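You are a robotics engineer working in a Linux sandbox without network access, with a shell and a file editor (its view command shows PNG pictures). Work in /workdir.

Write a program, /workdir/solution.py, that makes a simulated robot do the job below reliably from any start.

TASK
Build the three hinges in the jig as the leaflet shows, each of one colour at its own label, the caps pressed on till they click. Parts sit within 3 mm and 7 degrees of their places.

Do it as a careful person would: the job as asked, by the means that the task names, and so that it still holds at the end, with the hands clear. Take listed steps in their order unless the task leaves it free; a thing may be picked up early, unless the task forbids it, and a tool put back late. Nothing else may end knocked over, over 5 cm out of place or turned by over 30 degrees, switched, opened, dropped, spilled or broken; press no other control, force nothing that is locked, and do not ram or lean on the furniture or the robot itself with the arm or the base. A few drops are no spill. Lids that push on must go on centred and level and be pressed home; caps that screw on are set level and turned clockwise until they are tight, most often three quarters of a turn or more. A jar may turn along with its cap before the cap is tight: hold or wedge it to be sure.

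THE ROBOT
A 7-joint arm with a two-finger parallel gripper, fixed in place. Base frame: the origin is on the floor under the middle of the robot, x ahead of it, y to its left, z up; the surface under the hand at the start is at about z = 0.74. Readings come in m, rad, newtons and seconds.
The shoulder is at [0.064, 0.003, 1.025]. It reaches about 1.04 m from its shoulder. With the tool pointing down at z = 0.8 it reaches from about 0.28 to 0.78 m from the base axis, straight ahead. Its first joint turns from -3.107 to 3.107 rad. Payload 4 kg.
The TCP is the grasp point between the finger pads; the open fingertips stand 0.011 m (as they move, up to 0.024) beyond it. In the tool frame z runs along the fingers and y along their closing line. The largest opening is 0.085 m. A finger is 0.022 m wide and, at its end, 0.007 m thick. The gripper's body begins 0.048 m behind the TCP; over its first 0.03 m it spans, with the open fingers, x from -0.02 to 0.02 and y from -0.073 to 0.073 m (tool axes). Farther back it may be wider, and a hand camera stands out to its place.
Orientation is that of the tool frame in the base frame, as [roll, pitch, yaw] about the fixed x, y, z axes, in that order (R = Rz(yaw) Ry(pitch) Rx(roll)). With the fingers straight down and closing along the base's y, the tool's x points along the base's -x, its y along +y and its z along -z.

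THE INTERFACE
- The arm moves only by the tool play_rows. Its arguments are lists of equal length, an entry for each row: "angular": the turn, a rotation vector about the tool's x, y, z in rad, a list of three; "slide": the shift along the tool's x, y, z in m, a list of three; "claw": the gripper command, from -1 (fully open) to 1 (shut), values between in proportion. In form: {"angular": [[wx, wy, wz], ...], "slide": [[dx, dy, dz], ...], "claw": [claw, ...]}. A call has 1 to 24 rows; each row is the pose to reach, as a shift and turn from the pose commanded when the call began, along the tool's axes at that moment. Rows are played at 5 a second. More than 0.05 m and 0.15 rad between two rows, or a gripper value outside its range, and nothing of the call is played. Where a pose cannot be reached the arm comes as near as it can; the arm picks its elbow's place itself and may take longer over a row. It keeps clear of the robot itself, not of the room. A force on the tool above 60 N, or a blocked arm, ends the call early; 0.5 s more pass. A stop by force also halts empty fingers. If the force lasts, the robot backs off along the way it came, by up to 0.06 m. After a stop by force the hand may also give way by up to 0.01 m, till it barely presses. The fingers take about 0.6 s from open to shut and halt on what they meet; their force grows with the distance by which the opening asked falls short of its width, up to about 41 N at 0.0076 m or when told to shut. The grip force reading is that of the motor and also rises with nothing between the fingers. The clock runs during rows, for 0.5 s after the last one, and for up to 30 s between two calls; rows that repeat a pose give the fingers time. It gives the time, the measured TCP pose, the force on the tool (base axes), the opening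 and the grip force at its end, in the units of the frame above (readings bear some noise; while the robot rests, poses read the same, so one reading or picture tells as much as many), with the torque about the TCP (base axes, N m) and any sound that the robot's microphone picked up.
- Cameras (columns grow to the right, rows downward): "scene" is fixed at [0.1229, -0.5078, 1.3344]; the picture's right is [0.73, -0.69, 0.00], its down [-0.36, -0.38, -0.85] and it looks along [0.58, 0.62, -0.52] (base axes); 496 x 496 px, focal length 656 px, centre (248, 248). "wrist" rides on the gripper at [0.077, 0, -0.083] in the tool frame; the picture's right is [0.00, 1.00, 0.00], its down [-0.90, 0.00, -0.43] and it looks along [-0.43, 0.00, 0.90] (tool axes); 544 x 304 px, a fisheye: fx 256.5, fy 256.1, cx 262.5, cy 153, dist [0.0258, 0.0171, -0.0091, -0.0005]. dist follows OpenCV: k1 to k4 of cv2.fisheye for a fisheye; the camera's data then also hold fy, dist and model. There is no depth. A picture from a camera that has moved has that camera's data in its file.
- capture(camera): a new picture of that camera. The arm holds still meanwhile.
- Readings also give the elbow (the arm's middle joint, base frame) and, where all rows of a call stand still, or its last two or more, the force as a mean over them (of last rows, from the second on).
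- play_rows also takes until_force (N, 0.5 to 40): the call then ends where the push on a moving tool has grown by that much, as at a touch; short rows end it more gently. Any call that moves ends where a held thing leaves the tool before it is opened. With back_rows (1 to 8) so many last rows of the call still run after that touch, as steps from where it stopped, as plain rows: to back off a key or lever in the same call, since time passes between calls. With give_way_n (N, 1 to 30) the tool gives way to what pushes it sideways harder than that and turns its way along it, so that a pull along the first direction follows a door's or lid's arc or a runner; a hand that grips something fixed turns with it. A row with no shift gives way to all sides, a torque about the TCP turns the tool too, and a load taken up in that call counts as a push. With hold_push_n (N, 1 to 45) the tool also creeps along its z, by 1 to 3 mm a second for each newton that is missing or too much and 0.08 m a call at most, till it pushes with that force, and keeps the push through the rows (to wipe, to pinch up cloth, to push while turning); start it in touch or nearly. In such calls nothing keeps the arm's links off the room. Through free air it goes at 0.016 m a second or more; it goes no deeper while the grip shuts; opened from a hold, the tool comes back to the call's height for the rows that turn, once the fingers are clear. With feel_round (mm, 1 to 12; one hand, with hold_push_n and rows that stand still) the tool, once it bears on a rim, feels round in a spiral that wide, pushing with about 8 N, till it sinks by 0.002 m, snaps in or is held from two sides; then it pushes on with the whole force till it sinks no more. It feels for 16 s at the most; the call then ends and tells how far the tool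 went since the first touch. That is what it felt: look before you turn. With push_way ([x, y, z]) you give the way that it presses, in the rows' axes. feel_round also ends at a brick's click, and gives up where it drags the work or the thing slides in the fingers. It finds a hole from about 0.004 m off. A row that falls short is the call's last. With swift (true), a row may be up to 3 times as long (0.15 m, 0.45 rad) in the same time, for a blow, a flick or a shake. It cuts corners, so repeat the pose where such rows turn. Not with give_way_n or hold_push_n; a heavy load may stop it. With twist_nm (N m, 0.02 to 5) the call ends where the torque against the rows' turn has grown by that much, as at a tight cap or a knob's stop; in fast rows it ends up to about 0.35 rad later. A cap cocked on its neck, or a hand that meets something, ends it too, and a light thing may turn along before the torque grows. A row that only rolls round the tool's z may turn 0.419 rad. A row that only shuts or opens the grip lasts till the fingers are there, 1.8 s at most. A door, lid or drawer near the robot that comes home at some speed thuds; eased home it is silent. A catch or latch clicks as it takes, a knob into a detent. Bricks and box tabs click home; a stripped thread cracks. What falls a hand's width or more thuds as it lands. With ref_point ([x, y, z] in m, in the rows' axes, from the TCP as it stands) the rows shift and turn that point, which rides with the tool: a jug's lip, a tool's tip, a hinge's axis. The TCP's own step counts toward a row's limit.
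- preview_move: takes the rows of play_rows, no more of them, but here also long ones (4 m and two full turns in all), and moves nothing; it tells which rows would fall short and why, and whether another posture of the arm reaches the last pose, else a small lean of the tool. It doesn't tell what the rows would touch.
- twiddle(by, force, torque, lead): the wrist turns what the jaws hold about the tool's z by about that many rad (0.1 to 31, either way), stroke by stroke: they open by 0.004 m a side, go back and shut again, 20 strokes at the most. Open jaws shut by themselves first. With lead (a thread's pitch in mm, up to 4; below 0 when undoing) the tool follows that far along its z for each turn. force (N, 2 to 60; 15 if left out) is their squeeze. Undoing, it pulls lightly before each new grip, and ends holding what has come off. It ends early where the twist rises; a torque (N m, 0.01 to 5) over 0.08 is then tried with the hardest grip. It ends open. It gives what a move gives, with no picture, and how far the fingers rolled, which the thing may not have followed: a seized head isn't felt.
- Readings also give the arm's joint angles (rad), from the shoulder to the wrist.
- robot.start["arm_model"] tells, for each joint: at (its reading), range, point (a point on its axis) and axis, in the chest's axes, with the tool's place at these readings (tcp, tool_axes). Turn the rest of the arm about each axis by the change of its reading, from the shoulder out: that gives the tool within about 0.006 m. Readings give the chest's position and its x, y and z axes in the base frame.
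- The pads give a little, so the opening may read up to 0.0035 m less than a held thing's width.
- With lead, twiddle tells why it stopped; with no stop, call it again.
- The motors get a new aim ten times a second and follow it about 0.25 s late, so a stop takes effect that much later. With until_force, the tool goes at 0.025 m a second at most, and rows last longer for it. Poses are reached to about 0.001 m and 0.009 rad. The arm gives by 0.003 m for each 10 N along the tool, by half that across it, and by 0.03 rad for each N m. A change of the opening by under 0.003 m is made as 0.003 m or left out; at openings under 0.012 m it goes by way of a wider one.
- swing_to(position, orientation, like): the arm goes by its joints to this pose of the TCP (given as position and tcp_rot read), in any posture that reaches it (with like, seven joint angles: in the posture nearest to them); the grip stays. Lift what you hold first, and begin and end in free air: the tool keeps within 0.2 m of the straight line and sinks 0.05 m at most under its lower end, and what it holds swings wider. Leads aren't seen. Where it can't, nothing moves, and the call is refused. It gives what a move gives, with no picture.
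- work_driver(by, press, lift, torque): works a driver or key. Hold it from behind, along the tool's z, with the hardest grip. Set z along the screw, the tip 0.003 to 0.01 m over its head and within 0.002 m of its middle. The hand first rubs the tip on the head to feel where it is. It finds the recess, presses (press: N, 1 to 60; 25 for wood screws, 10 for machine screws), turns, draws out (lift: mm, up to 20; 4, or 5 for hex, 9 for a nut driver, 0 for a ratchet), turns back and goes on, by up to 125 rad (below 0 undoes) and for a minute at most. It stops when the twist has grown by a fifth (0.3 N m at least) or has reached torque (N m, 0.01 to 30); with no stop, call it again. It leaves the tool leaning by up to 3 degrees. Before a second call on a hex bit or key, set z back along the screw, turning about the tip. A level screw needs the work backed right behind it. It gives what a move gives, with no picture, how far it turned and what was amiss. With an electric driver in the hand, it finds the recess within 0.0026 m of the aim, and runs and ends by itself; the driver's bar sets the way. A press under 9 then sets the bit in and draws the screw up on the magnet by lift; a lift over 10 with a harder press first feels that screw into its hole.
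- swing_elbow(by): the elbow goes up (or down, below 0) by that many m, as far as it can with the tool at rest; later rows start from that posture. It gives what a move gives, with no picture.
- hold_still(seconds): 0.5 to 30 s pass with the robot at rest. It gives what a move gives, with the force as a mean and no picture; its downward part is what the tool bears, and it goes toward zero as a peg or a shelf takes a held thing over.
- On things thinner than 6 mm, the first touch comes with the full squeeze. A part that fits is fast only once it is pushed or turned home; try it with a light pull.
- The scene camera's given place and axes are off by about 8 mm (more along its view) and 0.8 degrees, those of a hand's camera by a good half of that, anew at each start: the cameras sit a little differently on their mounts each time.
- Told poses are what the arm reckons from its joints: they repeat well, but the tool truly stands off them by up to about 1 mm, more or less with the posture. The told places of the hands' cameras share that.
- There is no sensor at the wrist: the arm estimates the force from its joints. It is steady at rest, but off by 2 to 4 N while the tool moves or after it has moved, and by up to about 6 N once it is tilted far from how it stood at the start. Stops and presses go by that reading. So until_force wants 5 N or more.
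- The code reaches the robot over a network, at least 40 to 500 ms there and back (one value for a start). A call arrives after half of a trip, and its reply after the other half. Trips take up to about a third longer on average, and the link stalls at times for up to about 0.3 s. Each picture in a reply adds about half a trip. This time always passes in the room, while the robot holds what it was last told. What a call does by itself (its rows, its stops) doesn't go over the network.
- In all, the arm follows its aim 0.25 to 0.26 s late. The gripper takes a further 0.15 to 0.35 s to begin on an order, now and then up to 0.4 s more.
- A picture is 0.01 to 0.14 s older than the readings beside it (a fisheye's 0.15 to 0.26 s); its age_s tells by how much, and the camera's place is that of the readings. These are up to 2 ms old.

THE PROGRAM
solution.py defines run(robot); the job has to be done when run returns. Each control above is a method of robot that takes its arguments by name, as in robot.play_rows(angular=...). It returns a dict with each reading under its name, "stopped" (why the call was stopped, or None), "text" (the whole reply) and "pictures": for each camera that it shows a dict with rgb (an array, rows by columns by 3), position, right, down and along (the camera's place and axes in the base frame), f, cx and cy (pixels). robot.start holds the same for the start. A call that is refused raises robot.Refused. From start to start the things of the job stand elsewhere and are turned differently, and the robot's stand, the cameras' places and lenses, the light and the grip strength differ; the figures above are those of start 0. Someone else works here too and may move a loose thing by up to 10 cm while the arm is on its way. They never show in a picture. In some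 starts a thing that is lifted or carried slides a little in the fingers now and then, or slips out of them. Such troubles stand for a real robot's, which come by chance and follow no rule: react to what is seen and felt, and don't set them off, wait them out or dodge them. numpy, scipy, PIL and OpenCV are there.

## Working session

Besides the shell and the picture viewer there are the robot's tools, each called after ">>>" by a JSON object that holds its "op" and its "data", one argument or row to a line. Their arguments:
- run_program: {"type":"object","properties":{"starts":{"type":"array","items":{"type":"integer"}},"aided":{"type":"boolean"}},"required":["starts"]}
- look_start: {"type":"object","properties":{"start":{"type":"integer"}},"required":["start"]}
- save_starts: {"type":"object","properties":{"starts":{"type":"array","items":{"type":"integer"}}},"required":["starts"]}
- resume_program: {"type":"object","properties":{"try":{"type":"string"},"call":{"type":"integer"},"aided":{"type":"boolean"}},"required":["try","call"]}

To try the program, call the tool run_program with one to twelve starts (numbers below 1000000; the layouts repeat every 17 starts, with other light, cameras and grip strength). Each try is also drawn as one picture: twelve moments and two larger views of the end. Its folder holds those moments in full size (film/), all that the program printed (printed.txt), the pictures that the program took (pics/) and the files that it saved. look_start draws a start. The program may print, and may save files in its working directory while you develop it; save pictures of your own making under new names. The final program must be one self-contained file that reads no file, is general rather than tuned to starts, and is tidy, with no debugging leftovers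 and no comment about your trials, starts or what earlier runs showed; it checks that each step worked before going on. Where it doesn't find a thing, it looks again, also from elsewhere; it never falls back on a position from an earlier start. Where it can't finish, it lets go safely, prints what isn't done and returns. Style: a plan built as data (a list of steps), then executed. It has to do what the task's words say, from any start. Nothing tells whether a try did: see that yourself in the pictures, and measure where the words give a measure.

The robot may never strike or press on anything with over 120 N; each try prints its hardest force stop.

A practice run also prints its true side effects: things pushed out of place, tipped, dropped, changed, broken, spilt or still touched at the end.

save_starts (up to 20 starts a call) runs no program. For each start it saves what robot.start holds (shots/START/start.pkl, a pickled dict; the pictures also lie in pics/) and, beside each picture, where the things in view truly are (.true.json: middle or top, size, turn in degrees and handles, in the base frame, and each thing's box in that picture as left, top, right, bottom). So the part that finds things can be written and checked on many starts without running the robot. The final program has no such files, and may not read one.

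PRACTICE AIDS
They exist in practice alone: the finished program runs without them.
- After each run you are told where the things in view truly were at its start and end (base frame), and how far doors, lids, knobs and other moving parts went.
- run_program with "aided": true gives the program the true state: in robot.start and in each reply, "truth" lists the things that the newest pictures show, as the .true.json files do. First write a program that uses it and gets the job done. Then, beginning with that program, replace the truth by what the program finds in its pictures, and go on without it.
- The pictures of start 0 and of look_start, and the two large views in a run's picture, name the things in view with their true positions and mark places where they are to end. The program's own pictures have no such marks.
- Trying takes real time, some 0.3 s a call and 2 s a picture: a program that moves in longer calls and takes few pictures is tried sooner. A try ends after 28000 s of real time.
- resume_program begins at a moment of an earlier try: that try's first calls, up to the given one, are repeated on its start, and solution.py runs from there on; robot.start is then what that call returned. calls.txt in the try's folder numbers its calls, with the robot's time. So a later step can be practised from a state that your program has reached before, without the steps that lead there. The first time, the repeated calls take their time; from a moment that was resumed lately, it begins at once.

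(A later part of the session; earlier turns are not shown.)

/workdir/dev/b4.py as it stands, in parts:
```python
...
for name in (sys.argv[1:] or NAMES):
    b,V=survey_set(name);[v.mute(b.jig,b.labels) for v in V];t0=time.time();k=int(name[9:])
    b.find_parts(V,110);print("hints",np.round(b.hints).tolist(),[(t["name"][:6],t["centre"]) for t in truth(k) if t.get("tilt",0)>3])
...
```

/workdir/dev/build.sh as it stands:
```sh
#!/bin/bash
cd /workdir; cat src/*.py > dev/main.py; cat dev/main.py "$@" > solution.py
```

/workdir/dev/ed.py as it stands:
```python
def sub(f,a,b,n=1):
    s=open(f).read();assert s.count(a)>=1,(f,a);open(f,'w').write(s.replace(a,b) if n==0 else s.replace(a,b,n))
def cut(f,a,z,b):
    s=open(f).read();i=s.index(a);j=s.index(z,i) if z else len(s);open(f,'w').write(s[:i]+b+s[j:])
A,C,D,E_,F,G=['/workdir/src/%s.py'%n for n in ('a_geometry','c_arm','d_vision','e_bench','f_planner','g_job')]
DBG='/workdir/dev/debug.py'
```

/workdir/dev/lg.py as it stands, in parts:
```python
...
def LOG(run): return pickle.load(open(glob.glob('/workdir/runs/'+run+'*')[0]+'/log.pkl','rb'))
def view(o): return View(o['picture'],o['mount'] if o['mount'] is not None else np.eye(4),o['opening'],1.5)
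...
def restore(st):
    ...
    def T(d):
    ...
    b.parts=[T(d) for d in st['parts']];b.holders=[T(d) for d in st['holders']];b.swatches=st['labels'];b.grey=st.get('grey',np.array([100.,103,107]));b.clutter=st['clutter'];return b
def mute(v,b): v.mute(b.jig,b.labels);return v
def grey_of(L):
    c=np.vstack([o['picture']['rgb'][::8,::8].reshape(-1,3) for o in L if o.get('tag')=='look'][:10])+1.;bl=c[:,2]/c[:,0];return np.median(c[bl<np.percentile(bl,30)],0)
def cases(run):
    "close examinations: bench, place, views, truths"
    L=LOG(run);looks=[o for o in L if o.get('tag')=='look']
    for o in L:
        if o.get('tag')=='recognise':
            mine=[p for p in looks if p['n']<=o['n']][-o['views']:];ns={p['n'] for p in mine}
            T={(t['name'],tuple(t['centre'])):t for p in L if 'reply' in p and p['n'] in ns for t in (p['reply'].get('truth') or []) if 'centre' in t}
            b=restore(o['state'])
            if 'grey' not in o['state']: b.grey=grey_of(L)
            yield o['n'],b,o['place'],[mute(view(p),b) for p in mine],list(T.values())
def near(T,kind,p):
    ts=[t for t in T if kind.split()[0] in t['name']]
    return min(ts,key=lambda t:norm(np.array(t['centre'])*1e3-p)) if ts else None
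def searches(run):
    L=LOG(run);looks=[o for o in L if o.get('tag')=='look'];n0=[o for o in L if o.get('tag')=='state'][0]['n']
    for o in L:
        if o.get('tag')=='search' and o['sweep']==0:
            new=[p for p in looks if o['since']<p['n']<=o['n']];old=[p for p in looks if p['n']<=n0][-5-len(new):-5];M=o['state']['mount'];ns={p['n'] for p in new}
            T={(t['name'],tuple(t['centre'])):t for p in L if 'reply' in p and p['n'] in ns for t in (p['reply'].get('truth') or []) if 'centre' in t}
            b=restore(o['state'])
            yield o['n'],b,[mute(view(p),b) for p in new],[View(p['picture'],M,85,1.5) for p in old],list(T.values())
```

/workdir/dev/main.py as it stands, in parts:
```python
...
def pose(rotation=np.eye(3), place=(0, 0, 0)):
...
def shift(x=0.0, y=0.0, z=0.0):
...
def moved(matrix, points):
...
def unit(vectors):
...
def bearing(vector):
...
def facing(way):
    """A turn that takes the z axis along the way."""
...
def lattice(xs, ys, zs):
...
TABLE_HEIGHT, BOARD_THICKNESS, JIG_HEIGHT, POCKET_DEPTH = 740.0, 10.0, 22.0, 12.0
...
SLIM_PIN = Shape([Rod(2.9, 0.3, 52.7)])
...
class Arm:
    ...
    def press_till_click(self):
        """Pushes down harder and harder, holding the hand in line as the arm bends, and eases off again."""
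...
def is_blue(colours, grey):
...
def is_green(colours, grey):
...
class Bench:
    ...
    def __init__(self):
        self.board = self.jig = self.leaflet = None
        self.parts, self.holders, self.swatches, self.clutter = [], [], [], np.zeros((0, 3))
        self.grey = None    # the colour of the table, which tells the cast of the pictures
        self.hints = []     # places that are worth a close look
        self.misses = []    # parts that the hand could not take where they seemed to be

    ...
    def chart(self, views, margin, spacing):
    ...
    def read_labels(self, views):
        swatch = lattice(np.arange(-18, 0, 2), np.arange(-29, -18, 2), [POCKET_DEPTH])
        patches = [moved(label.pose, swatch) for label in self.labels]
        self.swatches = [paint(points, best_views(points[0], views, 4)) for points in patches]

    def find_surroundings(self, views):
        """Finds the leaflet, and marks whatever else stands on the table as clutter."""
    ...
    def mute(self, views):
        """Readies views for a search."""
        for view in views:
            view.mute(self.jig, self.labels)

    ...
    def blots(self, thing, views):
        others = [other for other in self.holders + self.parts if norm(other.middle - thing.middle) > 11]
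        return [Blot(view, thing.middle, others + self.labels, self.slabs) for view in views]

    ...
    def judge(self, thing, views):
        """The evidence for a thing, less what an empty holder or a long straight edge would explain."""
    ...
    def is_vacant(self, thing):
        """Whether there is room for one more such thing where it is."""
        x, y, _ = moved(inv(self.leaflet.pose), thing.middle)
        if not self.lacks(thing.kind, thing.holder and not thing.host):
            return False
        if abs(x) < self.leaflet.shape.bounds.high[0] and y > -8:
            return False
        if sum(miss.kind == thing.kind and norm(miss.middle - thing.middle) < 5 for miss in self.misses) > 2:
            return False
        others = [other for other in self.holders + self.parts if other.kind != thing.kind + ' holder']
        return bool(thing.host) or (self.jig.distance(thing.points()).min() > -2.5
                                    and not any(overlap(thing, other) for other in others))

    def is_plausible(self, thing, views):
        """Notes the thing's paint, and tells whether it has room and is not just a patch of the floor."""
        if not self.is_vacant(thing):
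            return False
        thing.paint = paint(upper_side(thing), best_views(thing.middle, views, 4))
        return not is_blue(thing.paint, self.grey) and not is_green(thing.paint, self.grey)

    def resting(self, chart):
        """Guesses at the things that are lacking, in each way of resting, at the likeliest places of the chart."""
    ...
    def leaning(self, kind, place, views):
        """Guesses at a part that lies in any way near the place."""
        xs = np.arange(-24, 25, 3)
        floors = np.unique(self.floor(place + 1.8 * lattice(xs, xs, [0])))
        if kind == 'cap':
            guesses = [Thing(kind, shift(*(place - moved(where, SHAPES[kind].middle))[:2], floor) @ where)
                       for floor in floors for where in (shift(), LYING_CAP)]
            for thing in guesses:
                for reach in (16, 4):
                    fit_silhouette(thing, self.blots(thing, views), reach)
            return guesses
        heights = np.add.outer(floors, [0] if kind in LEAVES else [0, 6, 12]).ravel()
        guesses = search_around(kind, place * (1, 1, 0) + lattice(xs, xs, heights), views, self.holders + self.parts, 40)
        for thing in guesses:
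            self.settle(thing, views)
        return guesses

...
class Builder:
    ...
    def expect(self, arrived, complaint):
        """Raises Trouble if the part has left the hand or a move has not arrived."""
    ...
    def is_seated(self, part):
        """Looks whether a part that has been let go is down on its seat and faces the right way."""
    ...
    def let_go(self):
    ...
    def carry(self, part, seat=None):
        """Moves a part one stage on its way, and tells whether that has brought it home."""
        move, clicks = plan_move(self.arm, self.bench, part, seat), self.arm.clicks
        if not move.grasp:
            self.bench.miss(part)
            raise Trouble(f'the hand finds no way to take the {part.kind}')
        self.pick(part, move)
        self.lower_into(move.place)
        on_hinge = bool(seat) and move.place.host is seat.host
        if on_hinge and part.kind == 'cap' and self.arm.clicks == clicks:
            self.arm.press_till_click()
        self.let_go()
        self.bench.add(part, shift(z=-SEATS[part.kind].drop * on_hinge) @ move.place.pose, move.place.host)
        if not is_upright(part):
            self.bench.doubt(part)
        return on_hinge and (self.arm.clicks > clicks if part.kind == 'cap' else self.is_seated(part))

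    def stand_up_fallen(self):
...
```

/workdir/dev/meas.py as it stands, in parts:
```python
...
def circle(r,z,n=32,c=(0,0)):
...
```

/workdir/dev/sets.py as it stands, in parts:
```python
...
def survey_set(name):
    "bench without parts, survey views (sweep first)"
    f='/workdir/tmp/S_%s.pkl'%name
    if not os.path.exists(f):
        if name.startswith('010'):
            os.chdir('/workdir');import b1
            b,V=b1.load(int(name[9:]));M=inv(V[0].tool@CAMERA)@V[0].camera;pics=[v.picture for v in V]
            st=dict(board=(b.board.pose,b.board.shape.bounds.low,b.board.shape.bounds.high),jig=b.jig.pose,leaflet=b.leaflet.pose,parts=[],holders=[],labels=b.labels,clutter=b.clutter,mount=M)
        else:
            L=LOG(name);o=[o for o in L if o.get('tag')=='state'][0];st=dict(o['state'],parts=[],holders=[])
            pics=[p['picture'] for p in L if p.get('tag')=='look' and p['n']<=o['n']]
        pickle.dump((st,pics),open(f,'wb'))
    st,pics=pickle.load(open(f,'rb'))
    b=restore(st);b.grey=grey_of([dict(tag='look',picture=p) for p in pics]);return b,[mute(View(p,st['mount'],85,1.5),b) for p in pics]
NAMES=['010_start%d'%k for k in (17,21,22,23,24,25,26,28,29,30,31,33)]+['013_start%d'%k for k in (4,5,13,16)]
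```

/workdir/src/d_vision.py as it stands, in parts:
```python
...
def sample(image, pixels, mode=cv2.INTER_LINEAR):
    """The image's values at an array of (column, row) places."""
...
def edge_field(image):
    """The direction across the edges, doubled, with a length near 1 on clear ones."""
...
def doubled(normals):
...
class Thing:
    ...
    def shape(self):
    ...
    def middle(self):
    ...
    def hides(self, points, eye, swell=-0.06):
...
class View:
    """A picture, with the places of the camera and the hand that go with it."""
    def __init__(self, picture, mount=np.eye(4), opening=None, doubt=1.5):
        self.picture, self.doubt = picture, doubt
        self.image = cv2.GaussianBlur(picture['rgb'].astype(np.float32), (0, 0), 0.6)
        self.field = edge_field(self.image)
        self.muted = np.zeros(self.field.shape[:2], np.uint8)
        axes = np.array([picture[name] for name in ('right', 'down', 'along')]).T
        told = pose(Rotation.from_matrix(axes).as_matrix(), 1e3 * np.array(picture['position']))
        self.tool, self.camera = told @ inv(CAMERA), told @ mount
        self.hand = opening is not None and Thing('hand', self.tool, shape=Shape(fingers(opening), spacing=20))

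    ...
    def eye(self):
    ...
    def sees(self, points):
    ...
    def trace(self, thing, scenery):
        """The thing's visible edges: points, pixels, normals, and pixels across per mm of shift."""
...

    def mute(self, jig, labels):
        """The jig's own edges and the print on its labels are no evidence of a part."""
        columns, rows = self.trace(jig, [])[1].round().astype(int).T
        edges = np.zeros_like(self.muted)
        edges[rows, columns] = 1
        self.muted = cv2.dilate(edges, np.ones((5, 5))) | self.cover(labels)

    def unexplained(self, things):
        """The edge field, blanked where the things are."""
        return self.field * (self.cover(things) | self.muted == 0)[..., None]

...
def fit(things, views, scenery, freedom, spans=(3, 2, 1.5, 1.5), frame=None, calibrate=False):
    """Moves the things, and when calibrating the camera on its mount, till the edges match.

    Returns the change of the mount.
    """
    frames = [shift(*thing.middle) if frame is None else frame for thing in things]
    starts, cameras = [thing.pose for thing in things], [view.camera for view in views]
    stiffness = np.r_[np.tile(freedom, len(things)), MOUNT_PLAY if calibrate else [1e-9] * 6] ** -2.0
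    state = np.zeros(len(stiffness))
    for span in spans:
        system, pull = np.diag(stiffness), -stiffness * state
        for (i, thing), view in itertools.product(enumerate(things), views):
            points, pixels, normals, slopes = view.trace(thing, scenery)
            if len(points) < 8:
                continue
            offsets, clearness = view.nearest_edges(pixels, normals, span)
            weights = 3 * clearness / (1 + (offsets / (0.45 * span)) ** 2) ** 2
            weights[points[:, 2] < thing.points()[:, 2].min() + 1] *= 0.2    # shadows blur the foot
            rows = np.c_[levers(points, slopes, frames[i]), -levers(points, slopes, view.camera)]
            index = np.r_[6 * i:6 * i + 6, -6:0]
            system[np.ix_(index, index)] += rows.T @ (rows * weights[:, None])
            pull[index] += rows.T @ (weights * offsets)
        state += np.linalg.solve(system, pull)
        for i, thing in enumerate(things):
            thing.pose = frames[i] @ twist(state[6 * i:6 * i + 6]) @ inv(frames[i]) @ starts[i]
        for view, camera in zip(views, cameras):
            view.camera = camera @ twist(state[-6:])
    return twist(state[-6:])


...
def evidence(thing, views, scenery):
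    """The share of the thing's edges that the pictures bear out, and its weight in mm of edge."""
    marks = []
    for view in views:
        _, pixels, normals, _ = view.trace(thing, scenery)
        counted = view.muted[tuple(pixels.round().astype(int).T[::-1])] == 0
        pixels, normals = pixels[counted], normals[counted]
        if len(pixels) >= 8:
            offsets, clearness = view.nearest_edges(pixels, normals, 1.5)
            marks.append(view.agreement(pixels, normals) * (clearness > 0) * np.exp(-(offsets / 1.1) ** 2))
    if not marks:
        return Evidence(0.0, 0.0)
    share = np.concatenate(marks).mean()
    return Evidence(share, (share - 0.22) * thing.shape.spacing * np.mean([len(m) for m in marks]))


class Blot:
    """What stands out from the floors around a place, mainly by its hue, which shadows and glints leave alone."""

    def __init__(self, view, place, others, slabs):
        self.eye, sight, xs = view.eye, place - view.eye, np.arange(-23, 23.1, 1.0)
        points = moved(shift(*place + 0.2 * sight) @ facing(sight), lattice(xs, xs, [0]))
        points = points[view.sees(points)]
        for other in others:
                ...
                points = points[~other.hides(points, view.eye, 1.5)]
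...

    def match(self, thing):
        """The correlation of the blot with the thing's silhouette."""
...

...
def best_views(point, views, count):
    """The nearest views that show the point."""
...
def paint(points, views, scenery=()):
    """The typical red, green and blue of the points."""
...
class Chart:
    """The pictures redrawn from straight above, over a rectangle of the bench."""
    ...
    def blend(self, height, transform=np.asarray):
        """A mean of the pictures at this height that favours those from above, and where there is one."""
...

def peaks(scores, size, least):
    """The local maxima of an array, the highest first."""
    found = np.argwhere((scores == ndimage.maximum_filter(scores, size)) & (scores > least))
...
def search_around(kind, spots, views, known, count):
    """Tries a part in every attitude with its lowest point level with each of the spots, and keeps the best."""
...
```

View /workdir/tmp/a.png

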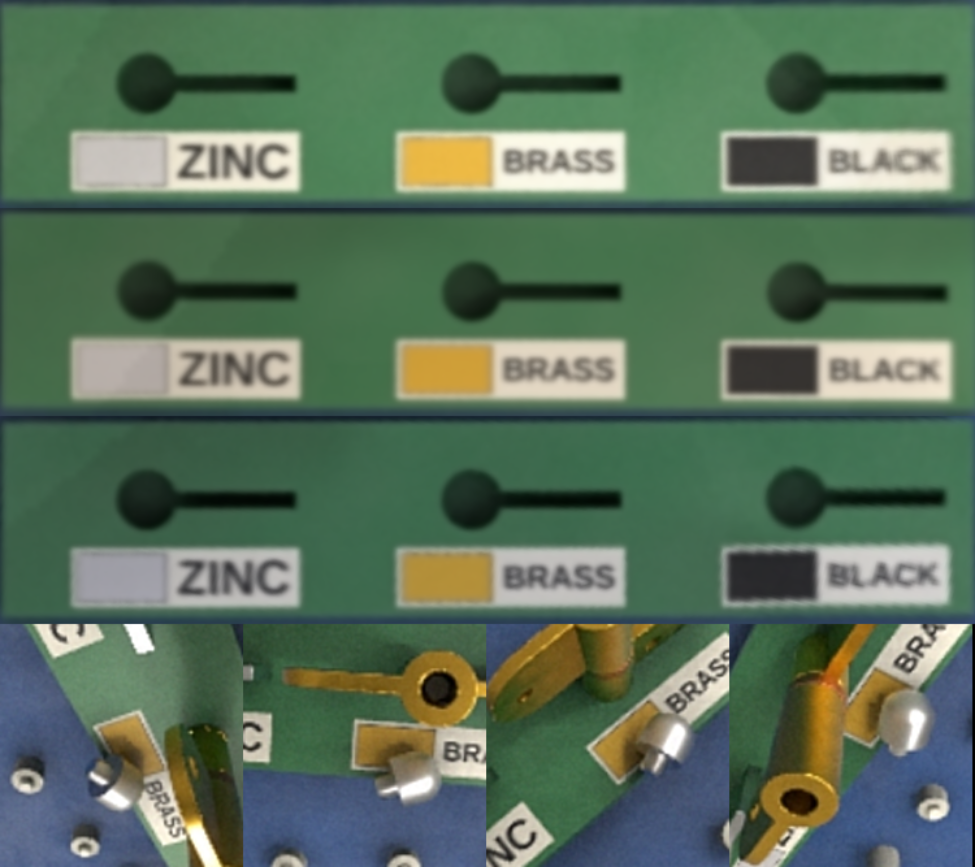

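```bash
cd /workdir; dev/py - <<'E'
from ed import *
cut(D,"    def mute(self, jig, labels):","    def unexplained(",'''    def mute(self, backdrop):
        """From now on, the jig's own edges and the print on its labels are no evidence of a part."""
        columns, rows = self.trace(backdrop.jig, [])[1].round().astype(int).T
        edges = np.zeros_like(self.muted)
        edges[rows, columns] = 1
        self.muted, self.backdrop = cv2.dilate(edges, np.ones((5, 5))), backdrop

''')
sub(D,"        self.muted = np.zeros(self.field.shape[:2], np.uint8)\n","        self.muted, self.backdrop = np.zeros(self.field.shape[:2], np.uint8), None\n")
sub(D,'''        _, pixels, normals, _ = view.trace(thing, scenery)
        counted = view.muted[tuple(pixels.round().astype(int).T[::-1])] == 0
        pixels, normals = pixels[counted], normals[counted]
''','''        points, pixels, normals, slopes = view.trace(thing, scenery)
        if view.backdrop and len(points):
            muted = view.muted[tuple(pixels.round().astype(int).T[::-1])] > 0
            counted = ~muted & ~view.backdrop.explains(points, slopes, view.eye)
            pixels, normals = pixels[counted], normals[counted]
''')
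cut(D,"class Blot:","    def match(self, thing):",'''def tints(colours):
    """Mainly the hue, which shadows and glints leave alone."""
    logs = np.log(colours + 12)
    return logs - 0.85 * logs.mean(-1, keepdims=True)


class Blot:
    """What stands out by its tint from the floors around a place."""

    def __init__(self, view, place, others, slabs):
        self.eye, sight, xs = view.eye, place - view.eye, np.arange(-23, 23.1, 1.0)
        points = moved(shift(*place + 0.2 * sight) @ facing(sight), lattice(xs, xs, [0]))
        points = points[view.sees(points)]
        for other in others:
            if norm(np.cross(other.middle - place, unit(sight))) < other.shape.radius + 35:
                points = points[~other.hides(points, view.eye, 1.5)]
        floors, swollen = (sum(slab.hides(points, view.eye, swell) for slab in slabs) for swell in (-1.5, 1.5))
        plain = (floors == swollen) & (np.bincount(floors)[floors] > 150)
        self.points, floors = points[plain], floors[plain]
        if len(self.points):
            seen = tints(sample(view.image, view.pixels(self.points)))
            if view.backdrop:
                seen -= view.backdrop.print_behind(self.points, view.eye)
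            for floor in set(floors):
                seen[floors == floor] -= np.median(seen[floors == floor], 0)
            oddness = norm(seen, axis=1)
            self.oddness = np.minimum(oddness, np.percentile(oddness, 92))

''')
sub(D,'''def peaks(scores, size, least):
''','''class Backdrop:
    """The top of the jig as it looks with nothing on it."""

    def __init__(self, jig, views):
        self.jig, self.height = jig, jig.pose[2, 3] + JIG_HEIGHT
        self.chart = Chart(views, jig.pose, *jig.shape.bounds.high[:2], 0.5)
        colours = self.chart.blend(self.height)[0]
        self.field, self.print = edge_field(colours), tints(colours) - np.median(tints(colours), (0, 1))

    def behind(self, points, eye):
        """The pixels of the chart at which the lines of sight through the points end."""
        ends = eye + (points - eye) * (self.height - eye[2]) / (points - eye)[:, 2:]
        return (ends - self.chart.places[0, 0])[:, :2] @ self.chart.frame[:2, :2] / self.chart.spacing

    def print_behind(self, points, eye):
        return sample(self.print, self.behind(points, eye))

    def explains(self, points, slopes, eye):
        """Which of some edges lie along an edge of the print."""
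        normals = unit(slopes[:, :2] @ self.chart.frame[:2, :2])
        places = self.behind(points, eye)[:, None] + normals[:, None] * np.array([[-1.5], [0], [1.5]])
        return (sample(self.field, places) * doubled(normals)[:, None]).sum(-1).max(1) > 0.3


def peaks(scores, size, least):
''')
sub(E_,"view.mute(self.jig, self.labels)","view.mute(self.backdrop)")
sub(E_,"self.board = self.jig = self.leaflet = None","self.board = self.jig = self.backdrop = self.leaflet = None")
sub(E_,'''        self.swatches = [paint(points, best_views(points[0], views, 4)) for points in patches]
''','''        self.swatches = [paint(points, best_views(points[0], views, 4)) for points in patches]
        self.backdrop = Backdrop(self.jig, views)
''')
sub(E_,"others + self.labels, self.slabs)","others, self.slabs)")
sub(E_,'''        guesses = search_around(kind, place * (1, 1, 0) + lattice(xs, xs, heights), views, self.holders + self.parts, 40)
''','''        spots, known = place * (1, 1, 0) + lattice(xs, xs, heights), self.holders + self.parts + self.labels
        guesses = search_around(kind, spots, views, known, 40)
''')
sub(E_,'''        others = [other for other in self.holders + self.parts if other.kind != thing.kind + ' holder']
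''','''        cocked_in = {'pin': 'pin holder', 'washer': 'washer holder'}.get(thing.kind)
        others = [other for other in self.holders + self.parts if other.kind != cocked_in]
''')
s=open('/workdir/dev/lg.py').read()
s=s.replace("def mute(v,b): v.mute(b.jig,b.labels);return v","""def mute(v,b): v.mute(b.backdrop);return v
_BD={}
def backdrop(b,L,M):
    if id(L) not in _BD:
        n0=[o for o in L if o.get('tag')=='state'][0]['n']
        _BD.clear();_BD[id(L)]=Backdrop(b.jig,[View(p['picture'],M,85) for p in L if p.get('tag')=='look' and p['n']<=n0])
    b.backdrop=_BD[id(L)]""")
s=s.replace("            if 'grey' not in o['state']: b.grey=grey_of(L)\n","            if 'grey' not in o['state']: b.grey=grey_of(L)\n            backdrop(b,L,o['state']['mount'])\n")
s=s.replace("            b=restore(o['state'])\n            yield o['n'],b,[mute","            b=restore(o['state']);backdrop(b,L,M)\n            yield o['n'],b,[mute")
s=s.replace("def cases(run):\n    \"close examinations: bench, place, views, truths\"\n    L=LOG(run);","def cases(run):\n    \"close examinations: bench, place, views, truths\"\n    _BD.clear();L=LOG(run);").replace("def searches(run):\n    L=LOG(run);","def searches(run):\n    _BD.clear();L=LOG(run);")
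open('/workdir/dev/lg.py','w').write(s)
s=open('/workdir/dev/sets.py').read()
s=s.replace("return b,[mute(View(p,st['mount'],85,1.5),b) for p in pics]","V=[View(p,st['mount'],85,1.5) for p in pics];b.backdrop=Backdrop(b.jig,V);return b,[mute(v,b) for v in V]")
open('/workdir/dev/sets.py','w').write(s)
s=open('/workdir/dev/b4.py').read().replace("[v.mute(b.jig,b.labels) for v in V];","");open('/workdir/dev/b4.py','w').write(s)
E
bash dev/build.sh; (timeout 570 dev/py dev/r2.py 017_start25 017_start27 017_start28 > tmp/r2a.txt 2>&1 &) ; timeout 570 dev/py dev/r2.py 017_start29 017_start32 017_start54 > tmp/r2b.txt 2>&1; sleep 5; cat tmp/r2a.txt tmp/r2b.txt | cut -c1-170
```

```text
start25 151 [('pin 90', 41)] -> [] [] 5s
start25 201 [('pin 90', 1)] -> ['pin d0.5 t90 e0.64 w53'] [] 5s
start25 309 [('pin 180', 1)] -> ['pin d0.7 t0 e0.48 w22'] [] 6s
start25 366 [('bearing washer 0', 1)] -> ['washer d1.0 t0 e0.85 w71'] [] 5s
start25 442 [('bearing washer 180', 14)] -> ['washer d0.7 t0 e0.84 w63'] [] 5s
start25 597 [('round leaf 90', 1)] -> ['round leaf d1.0 t90 e0.72 w120'] [] 22s
start25 638 [('round leaf 90', 1)] -> ['round leaf d0.7 t90 e0.73 w127'] [] 22s
start25 724 [('cap 94', 19)] -> [] [] 3s
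start25 774 [('cap 94', 8)] -> [] [] 3s
start27 207 [('pin 90', 1)] -> ['pin d1.1 t90 e0.56 w47'] [] 6s
start27 361 [('pin 112', 27)] -> [] ['hint d2'] 6s
start27 382 [('pin 112', 1)] -> ['pin d1.6 t66 e0.40 w27'] [] 6s
start27 458 [('bearing washer 0', 2)] -> ['washer+h d1.2 t0 e0.64 w61'] [] 4s
start27 786 [('bearing washer 0', 2)] -> ['washer+h d1.3 t1 e0.65 w62'] [] 5s
start28 153 [('pin 0', 0)] -> ['pin d1.2 t0 e0.64 w31'] [] 5s
start28 206 [('pin 0', 2)] -> ['pin d0.7 t0 e0.43 w23'] [] 5s
start28 281 [('bearing washer 180', 6)] -> ['washer d1.1 t0 e0.87 w45'] [] 4s
start28 312 [('bearing washer 0', 3)] -> ['washer+h d1.1 t0 e0.65 w63'] [] 4s
start29 149 [('pin 19', 10)] -> ['pin d0.9 t20 e0.57 w32'] [] 5s
start29 249 [('pin 90', 37)] -> [] ['hint d1'] 6s
start29 263 [('pin 90', 1)] -> ['pin d1.2 t90 e0.46 w30'] [] 6s
start29 371 [('pin 19', 24)] -> [] ['hint d0'] 6s
start29 429 [('pin 90', 11)] -> ['pin d1.4 t90 e0.46 w29'] [] 6s
start29 559 [('pin 90', 1)] -> ['pin d1.3 t90 e0.41 w25'] [] 5s
start32 74 [('square leaf 90', 0)] -> ['square leaf d0.5 t91 e0.60 w138'] [] 25s
start32 118 [('square leaf 90', 1)] -> ['square leaf d0.5 t90 e0.67 w171'] [] 20s
start32 242 [('pin 0', 1)] -> ['pin d0.6 t0 e0.48 w27'] [] 5s
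start32 344 [('bearing washer 0', 2)] -> ['washer+h d0.7 t0 e0.65 w63'] [] 4s
start32 726 [('bearing washer 180', 21)] -> [] ['hint d0'] 4s
start32 740 [('bearing washer 0', 27), ('bearing washer 180', 0)] -> ['washer+h d0.9 t0 e0.63 w61', 'washer d0.4 t0 e0.80 w67'] [] 4s
start54 262 [('bearing washer 0', 3)] -> ['washer+h d1.2 t0 e0.62 w58'] [] 4s
```

```bash
cd /workdir; cat > dev/c4.py <<'E'
from lg import *
rows=[]
for spec in sys.argv[1:]:
  run,ns=spec.split(':')
  for n,b,p,vs,T in cases(run):
    if str(n) in ns.split(','):
        t=near(T,'cap',p);c=np.array(t['centre'])*1e3;print(n,'true',c,t.get('turn'),t.get('tilt'),'place',p.round())
        gs=[g for g in b.resting(Chart(vs,shift(*p),45,45)) if g.kind=='cap']+b.leaning('cap',p,vs)
        gs=sorted(gs,key=lambda g:-b.judge(g,vs).weight)
        for g in gs[:5]: print('  d%.1f z%.0f yaw%.0f'%(norm(g.middle-c),g.pose[2,2]*10,math.degrees(bearing(g.pose[:3,2]))),np.round(b.judge(g,vs),2),'edge %.2f'%evidence(g,vs,b.scenery).share,[round(bl.match(g),2) for bl in b.blots(g,vs)],b.is_vacant(g),b.is_plausible(g,vs))
        g=min(gs[:5],key=lambda g:norm(g.middle-c));row=[]
        for v,bl in zip(vs,b.blots(g,vs)):
            x,y=v.pixels(g.middle[None])[0].astype(int);im=cv2.resize(cv2.copyMakeBorder(v.picture['rgb'],40,40,40,40,0)[y:y+80,x:x+80],(160,160),interpolation=cv2.INTER_CUBIC);o=np.zeros_like(im);o[...,2]=90
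            for q,w in zip(((v.pixels(bl.points)-(x-40,y-40))*2).astype(int),getattr(bl,'oddness',[])): cv2.circle(o,tuple(q),2,[float(255*w/bl.oddness.max())]*3,-1)
            for q in ((v.trace(g,b.scenery)[1]-(x-40,y-40))*2).astype(int): cv2.circle(o,tuple(q),1,(255,0,0),-1)
            row.append(np.vstack([im,o]))
        rows.append(np.hstack(row))
cv2.imwrite('/workdir/tmp/a.png',np.vstack(rows)[...,::-1])
E
dev/py dev/c4.py 017_start25:724,774
```

```text
724 true [633.  60. 781.] None 94 place [645.  74. 784.]
  d1.5 z-1 yaw70 [  0.01 -68.3 ] edge 0.09 [np.float64(0.35), np.float64(0.73), np.float64(0.8), np.float64(0.6)] True True
  d2.2 z-1 yaw-46 [ -0.   -71.04] edge 0.09 [np.float64(0.33), np.float64(0.72), np.float64(0.75), np.float64(0.62)] True True
  d4.7 z10 yaw0 [ -0.06 -85.01] edge 0.13 [np.float64(0.38), np.float64(0.75), np.float64(0.23), np.float64(0.71)] True True
  d19.8 z10 yaw0 [ -0.28 -99.28] edge 0.00 [np.float64(0.36), np.float64(0.5), np.float64(0.72), np.float64(0.11)] False False
  d22.1 z-1 yaw-85 [  -0.3  -104.42] edge 0.00 [np.float64(0.31), np.float64(0.44), np.float64(0.76), np.float64(0.09)] False False
774 true [633.  60. 781.] None 94 place [625.  60. 762.]
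  d3.3 z10 yaw0 [ -0.05 -79.54] edge 0.10 [np.float64(0.22), np.float64(0.76), np.float64(0.75), np.float64(0.48)] True True
  d19.4 z10 yaw0 [ -0.08 -95.36] edge 0.18 [np.float64(0.38), np.float64(0.64), np.float64(0.63), np.float64(0.13)] False False
  d21.9 z-1 yaw-49 [  -0.29 -102.66] edge -0.03 [np.float64(0.27), np.float64(0.69), np.float64(0.69), np.float64(0.1)] False False
  d0.5 z-1 yaw-64 [  -0.2  -139.48] edge 0.30 [np.float64(0.23), 0.0, 0.0, np.float64(0.56)] True True
  d3.6 z-1 yaw-86 [  -0.55 -169.77] edge 0.01 [np.float64(0.21), 0.0, 0.0, np.float64(0.33)] True True
```

View /workdir/tmp/a.png

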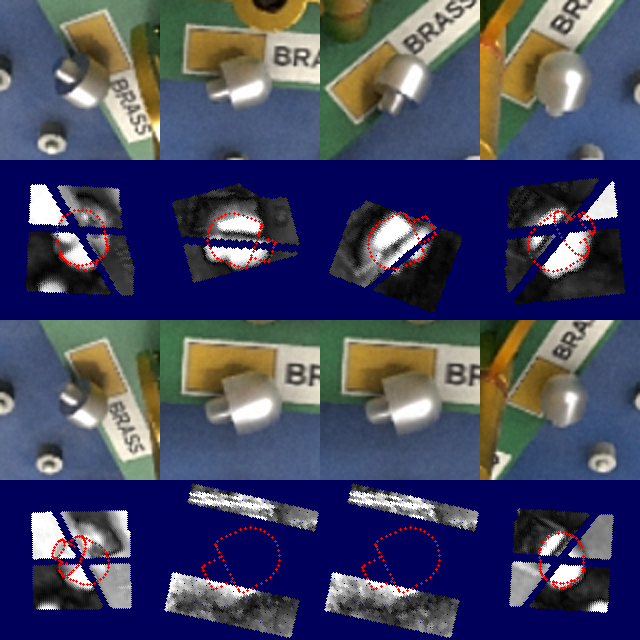

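```bash
cd /workdir; dev/py - <<'E'
from ed import *
sub(D,'''np.arange(-23, 23.1, 1.0)
        points = moved(shift(*place + 0.2 * sight) @ facing(sight), lattice(xs, xs, [0]))
''','''np.linspace(-34, 34, 47)
        points = moved(shift(*place + 0.8 * sight) @ facing(sight), lattice(xs, xs, [0]))    # well behind the floors
''')
sub(D,'''        floors, swollen = (sum(slab.hides(points, view.eye, swell) for slab in slabs) for swell in (-1.5, 1.5))
''','''        floors, swollen = (np.max([level * slab.hides(points, view.eye, swell) for level, slab in enumerate(slabs, 1)], 0)
                           for swell in (-1.2, 1.2))
''')
E
bash dev/build.sh; dev/py dev/c4.py 017_start25:724,774
```

```text
724 true [633.  60. 781.] None 94 place [645.  74. 784.]
  d0.9 z-1 yaw-69 [  0.34 -31.26] edge 0.30 [np.float64(0.58), np.float64(0.78), np.float64(0.78), np.float64(0.8)] True True
  d1.7 z-1 yaw-51 [  0.14 -46.98] edge 0.12 [np.float64(0.58), np.float64(0.75), np.float64(0.78), np.float64(0.77)] True True
  d3.2 z10 yaw0 [  0.1  -49.02] edge 0.09 [np.float64(0.59), np.float64(0.74), np.float64(0.76), np.float64(0.74)] True True
  d19.9 z10 yaw0 [  -0.28 -100.11] edge 0.00 [np.float64(0.35), np.float64(0.49), np.float64(0.73), np.float64(0.11)] False False
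  d22.1 z-1 yaw-83 [  -0.38 -111.11] edge -0.06 [np.float64(0.31), np.float64(0.42), np.float64(0.74), np.float64(0.08)] False False
774 true [633.  60. 781.] None 94 place [625.  60. 762.]
  d0.9 z-1 yaw-71 [  0.35 -29.72] edge 0.31 [np.float64(0.53), np.float64(0.82), np.float64(0.82), np.float64(0.8)] True True
  d0.9 z-1 yaw-65 [  0.33 -31.59] edge 0.29 [np.float64(0.52), np.float64(0.81), np.float64(0.81), np.float64(0.81)] True True
  d3.2 z10 yaw0 [  0.1  -50.67] edge 0.10 [np.float64(0.52), np.float64(0.76), np.float64(0.76), np.float64(0.74)] True True
  d19.4 z10 yaw0 [ -0.11 -96.64] edge 0.15 [np.float64(0.38), np.float64(0.64), np.float64(0.63), np.float64(0.12)] False False
  d21.9 z-1 yaw-62 [  -0.22 -101.49] edge 0.05 [np.float64(0.27), np.float64(0.71), np.float64(0.7), np.float64(0.07)] False False
```

View /workdir/tmp/a.png

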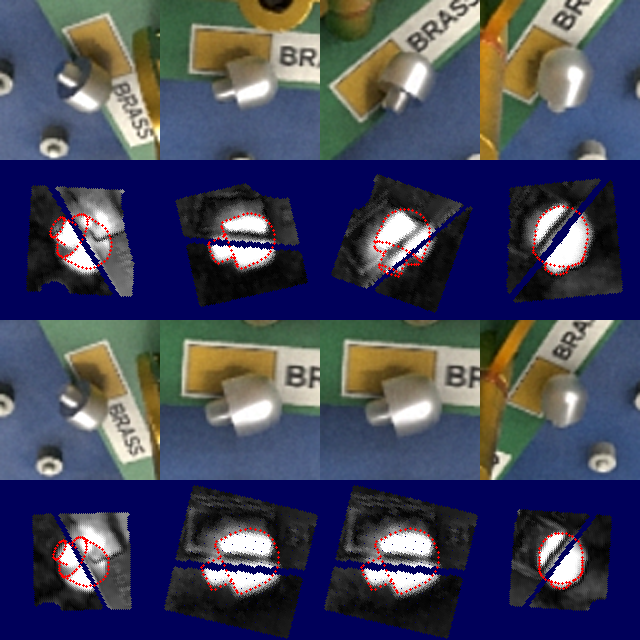

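```bash
cd /workdir; dev/py - <<'E'
from ed import *
sub(G,'''            self.arm.press_till_click()
        self.let_go()
''','''            self.arm.press_till_click()
            self.expect(self.arm.clicks > clicks, 'the cap does not click')
        self.let_go()
''')
sub(G,'''        return on_hinge and (self.arm.clicks > clicks if part.kind == 'cap' else self.is_seated(part))
''','''        return on_hinge and (part.kind == 'cap' or self.is_seated(part))
''')
E
bash dev/build.sh; cd dev; timeout 280 ./py b4.py 010_start17 010_start21 010_start22 010_start23 010_start24 010_start29 2>&1 | cut -c1-250 > ../tmp/b4.txt & cd /workdir; timeout 400 dev/py dev/r2.py 018_start106 018_start107 018_start115 2>&1 | grep -v "pin 90" | cut -c1-170; wait; cat tmp/b4.txt; bash dev/build.sh dev/debug.py
```

```text
start106 74 [('round leaf 90', 2)] -> ['round leaf d1.9 t90 e0.66 w124'] [] 30s
start106 88 [('cap 94', 1)] -> ['cap d1.4 t94 e0.62 w20'] [] 2s
start106 101 [('cap 0', 41)] -> [] [] 2s
start106 146 [('round leaf 90', 1)] -> ['round leaf d1.6 t90 e0.63 w114'] [] 20s
start106 165 [('cap 94', 1)] -> ['cap d1.5 t94 e0.64 w21'] [] 2s
start106 379 [('pin 0', 2)] -> ['pin d1.9 t0 e0.60 w25'] [] 6s
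start106 681 [('pin 0', 4)] -> ['pin+h d2.1 t1 e0.66 w93'] [] 6s
start106 748 [('pin 0', 2)] -> ['pin+h d1.7 t0 e0.58 w76'] [] 5s
start107 72 [('square leaf 90', 0)] -> ['square leaf d0.4 t90 e0.73 w176'] [] 28s
start107 86 [('cap 94', 1)] -> ['cap d1.5 t94 e0.60 w18'] [] 2s
start107 125 [('square leaf 90', 1)] -> ['square leaf d0.7 t90 e0.76 w177'] [] 25s
start107 160 [('cap 94', 0)] -> ['cap d0.8 t94 e0.78 w36'] [] 2s
start115 71 [('square leaf 17', 22)] -> [] ['hint d1'] 25s
start115 91 [('square leaf 17', 1)] -> ['square leaf d1.3 t17 e0.71 w170'] [] 26s
start115 226 [('pin 0', 1)] -> ['pin d1.7 t1 e0.46 w14'] [] 6s
start115 1010 [('pin 166', 9)] -> [] [] 5s
start115 1059 [('pin 166', 9)] -> [] [] 5s
start115 1105 [('pin 166', 10)] -> [] [] 4s
hints [[591.0, -95.0, 759.0]] [('hinge ', [0.591, -0.095, 0.759])]
010_start17 14 1 45s [] [1.01, 0.5]
hints [[304.0, -858.0, 747.0], [179.0, -696.0, 759.0], [323.0, -834.0, 747.0]] [('round ', [0.305, -0.859, 0.746]), ('hinge ', [0.179, -0.697, 0.759])]
010_start21 13 1 49s [] [0.98, 0.51]
hints [[325.0, 444.0, 746.0], [696.0, 262.0, 759.0], [584.0, 321.0, 761.0], [873.0, 274.0, 768.0]] [('square', [0.325, 0.443, 0.746]), ('hinge ', [0.696, 0.261, 0.759])]
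010_start22 11 1 50s ['round leaf d1.8 0/0 e0.57'] [0.45]
hints [[782.0, -240.0, 746.0], [539.0, -86.0, 762.0], [539.0, -129.0, 762.0], [680.0, -274.0, 762.0]] [('round ', [0.783, -0.241, 0.746])]
010_start23 12 0 48s [] [0.74]
hints [[498.0, 258.0, 746.0], [585.0, -211.0, 759.0]] [('square', [0.499, 0.258, 0.746]), ('hinge ', [0.585, -0.212, 0.759])]
010_start24 13 1 49s [] [0.89, 0.35]
```

```bash
cd /workdir; cat dev/z7.py | head -30; awk -F'[][]' '$2>930 && $2<1015' runs/018_start115/trace.txt | cut -c1-140 | tail -14; dev/py dev/z7.py 018_start115:1010
```

```text
from lg import *
def guesses(b,p,vs):
    G=b.resting(Chart(vs,shift(*p),45,45))
    for kind in filter(b.lacks,PINCHES): G+=b.leaning(kind,p,vs)
    return b.ranked(G,vs)
if __name__=='__main__':
  rows=[]
  for a in sys.argv[1:]:
    run,n0=a.split(':')
    for n,b,p,vs,T in cases(run):
        if n!=int(n0): continue
        G=guesses(b,p,vs)
        print(run,n,[(t['name'],t['centre'],t['tilt']) for t in T if norm(np.array(t['centre'][:2])*1e3-p[:2])<35 and 'jig' not in t['name']])
        for g in G[:3]:
            c=np.log(paint(upper_side(g),vs)/b.grey)
            print('  ',g.kind,g.middle.round(),round(math.degrees(angle_between(g.pose[:3,2],UP))),np.round(b.judge(g,vs),2),[round(float(evidence(g,[v],b.scenery).share),2) for v in vs],c.round(2))
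        rows.append(np.hstack([crop(v,G[:1],G[0].middle if G else p,40,4,b.scenery) for i,v in enumerate((vs*2)[:4])]))
  cv2.imwrite('/workdir/tmp/a.png',np.vstack(rows)[...,::-1])
[938] search 0 known 14 hints [[450, 62, 0], [702, -50, 0], [706, -200, 0]]
[955] recognise [450.  62. 753.] 9s []
[972] recognise [702. -50. 785.] 12s []
[987] recognise [ 706. -200.  785.] 7s []
[987] plan c0.4 g0.4 w8 r589 p-0 h-0 -> r695 p0 h0 square leaf
[992] TROUBLE in locate the pin is not where it should be
[992] TROUBLE in pick the pin is not where it should be
[992] TROUBLE in carry the pin is not where it should be
[992] TROUBLE in mount_part the pin is not where it should be
[994] ===== pin 0
[1010] recognise [589.   6. 763.] 10s []
018_start115 1010 [('hinge pin', [0.588, -0.003, 0.776], 166)]
   pin [587.  -3. 777.] 14 [ 0.48 35.14] [0.53, 0.55, 0.56, 0.33] [-0.59 -0.44 -0.12]
   pin [587.  -3. 777.] 12 [ 0.43 28.19] [0.41, 0.51, 0.41, 0.38] [-0.56 -0.43 -0.14]
   pin [588.  -3. 777.] 12 [ 0.39 23.22] [0.35, 0.27, 0.51, 0.42] [-0.56 -0.44 -0.14]
```

View /workdir/tmp/a.png

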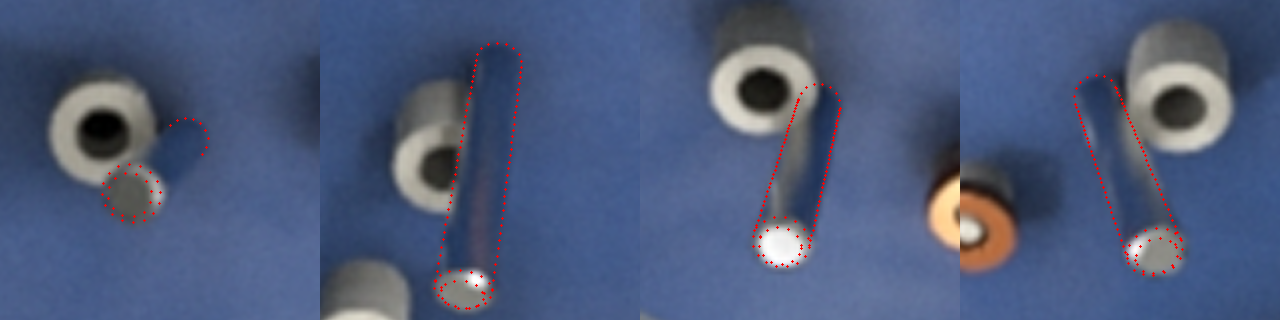

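```bash
cd /workdir; dev/py - <<'E'
from ed import *
sub(E_,'''        return not is_blue(thing.paint, self.grey) and not is_green(thing.paint, self.grey)
''','''        mirrors_floor = thing.kind == 'pin' and thing.looks is not SLIM_PIN
        return mirrors_floor or not (is_blue(thing.paint, self.grey) or is_green(thing.paint, self.grey))
''')
E
bash dev/build.sh dev/debug.py; python -c "import solution"; rm -rf tmp/src_019; cp -r src tmp/src_019
```

```text
(no output)
```

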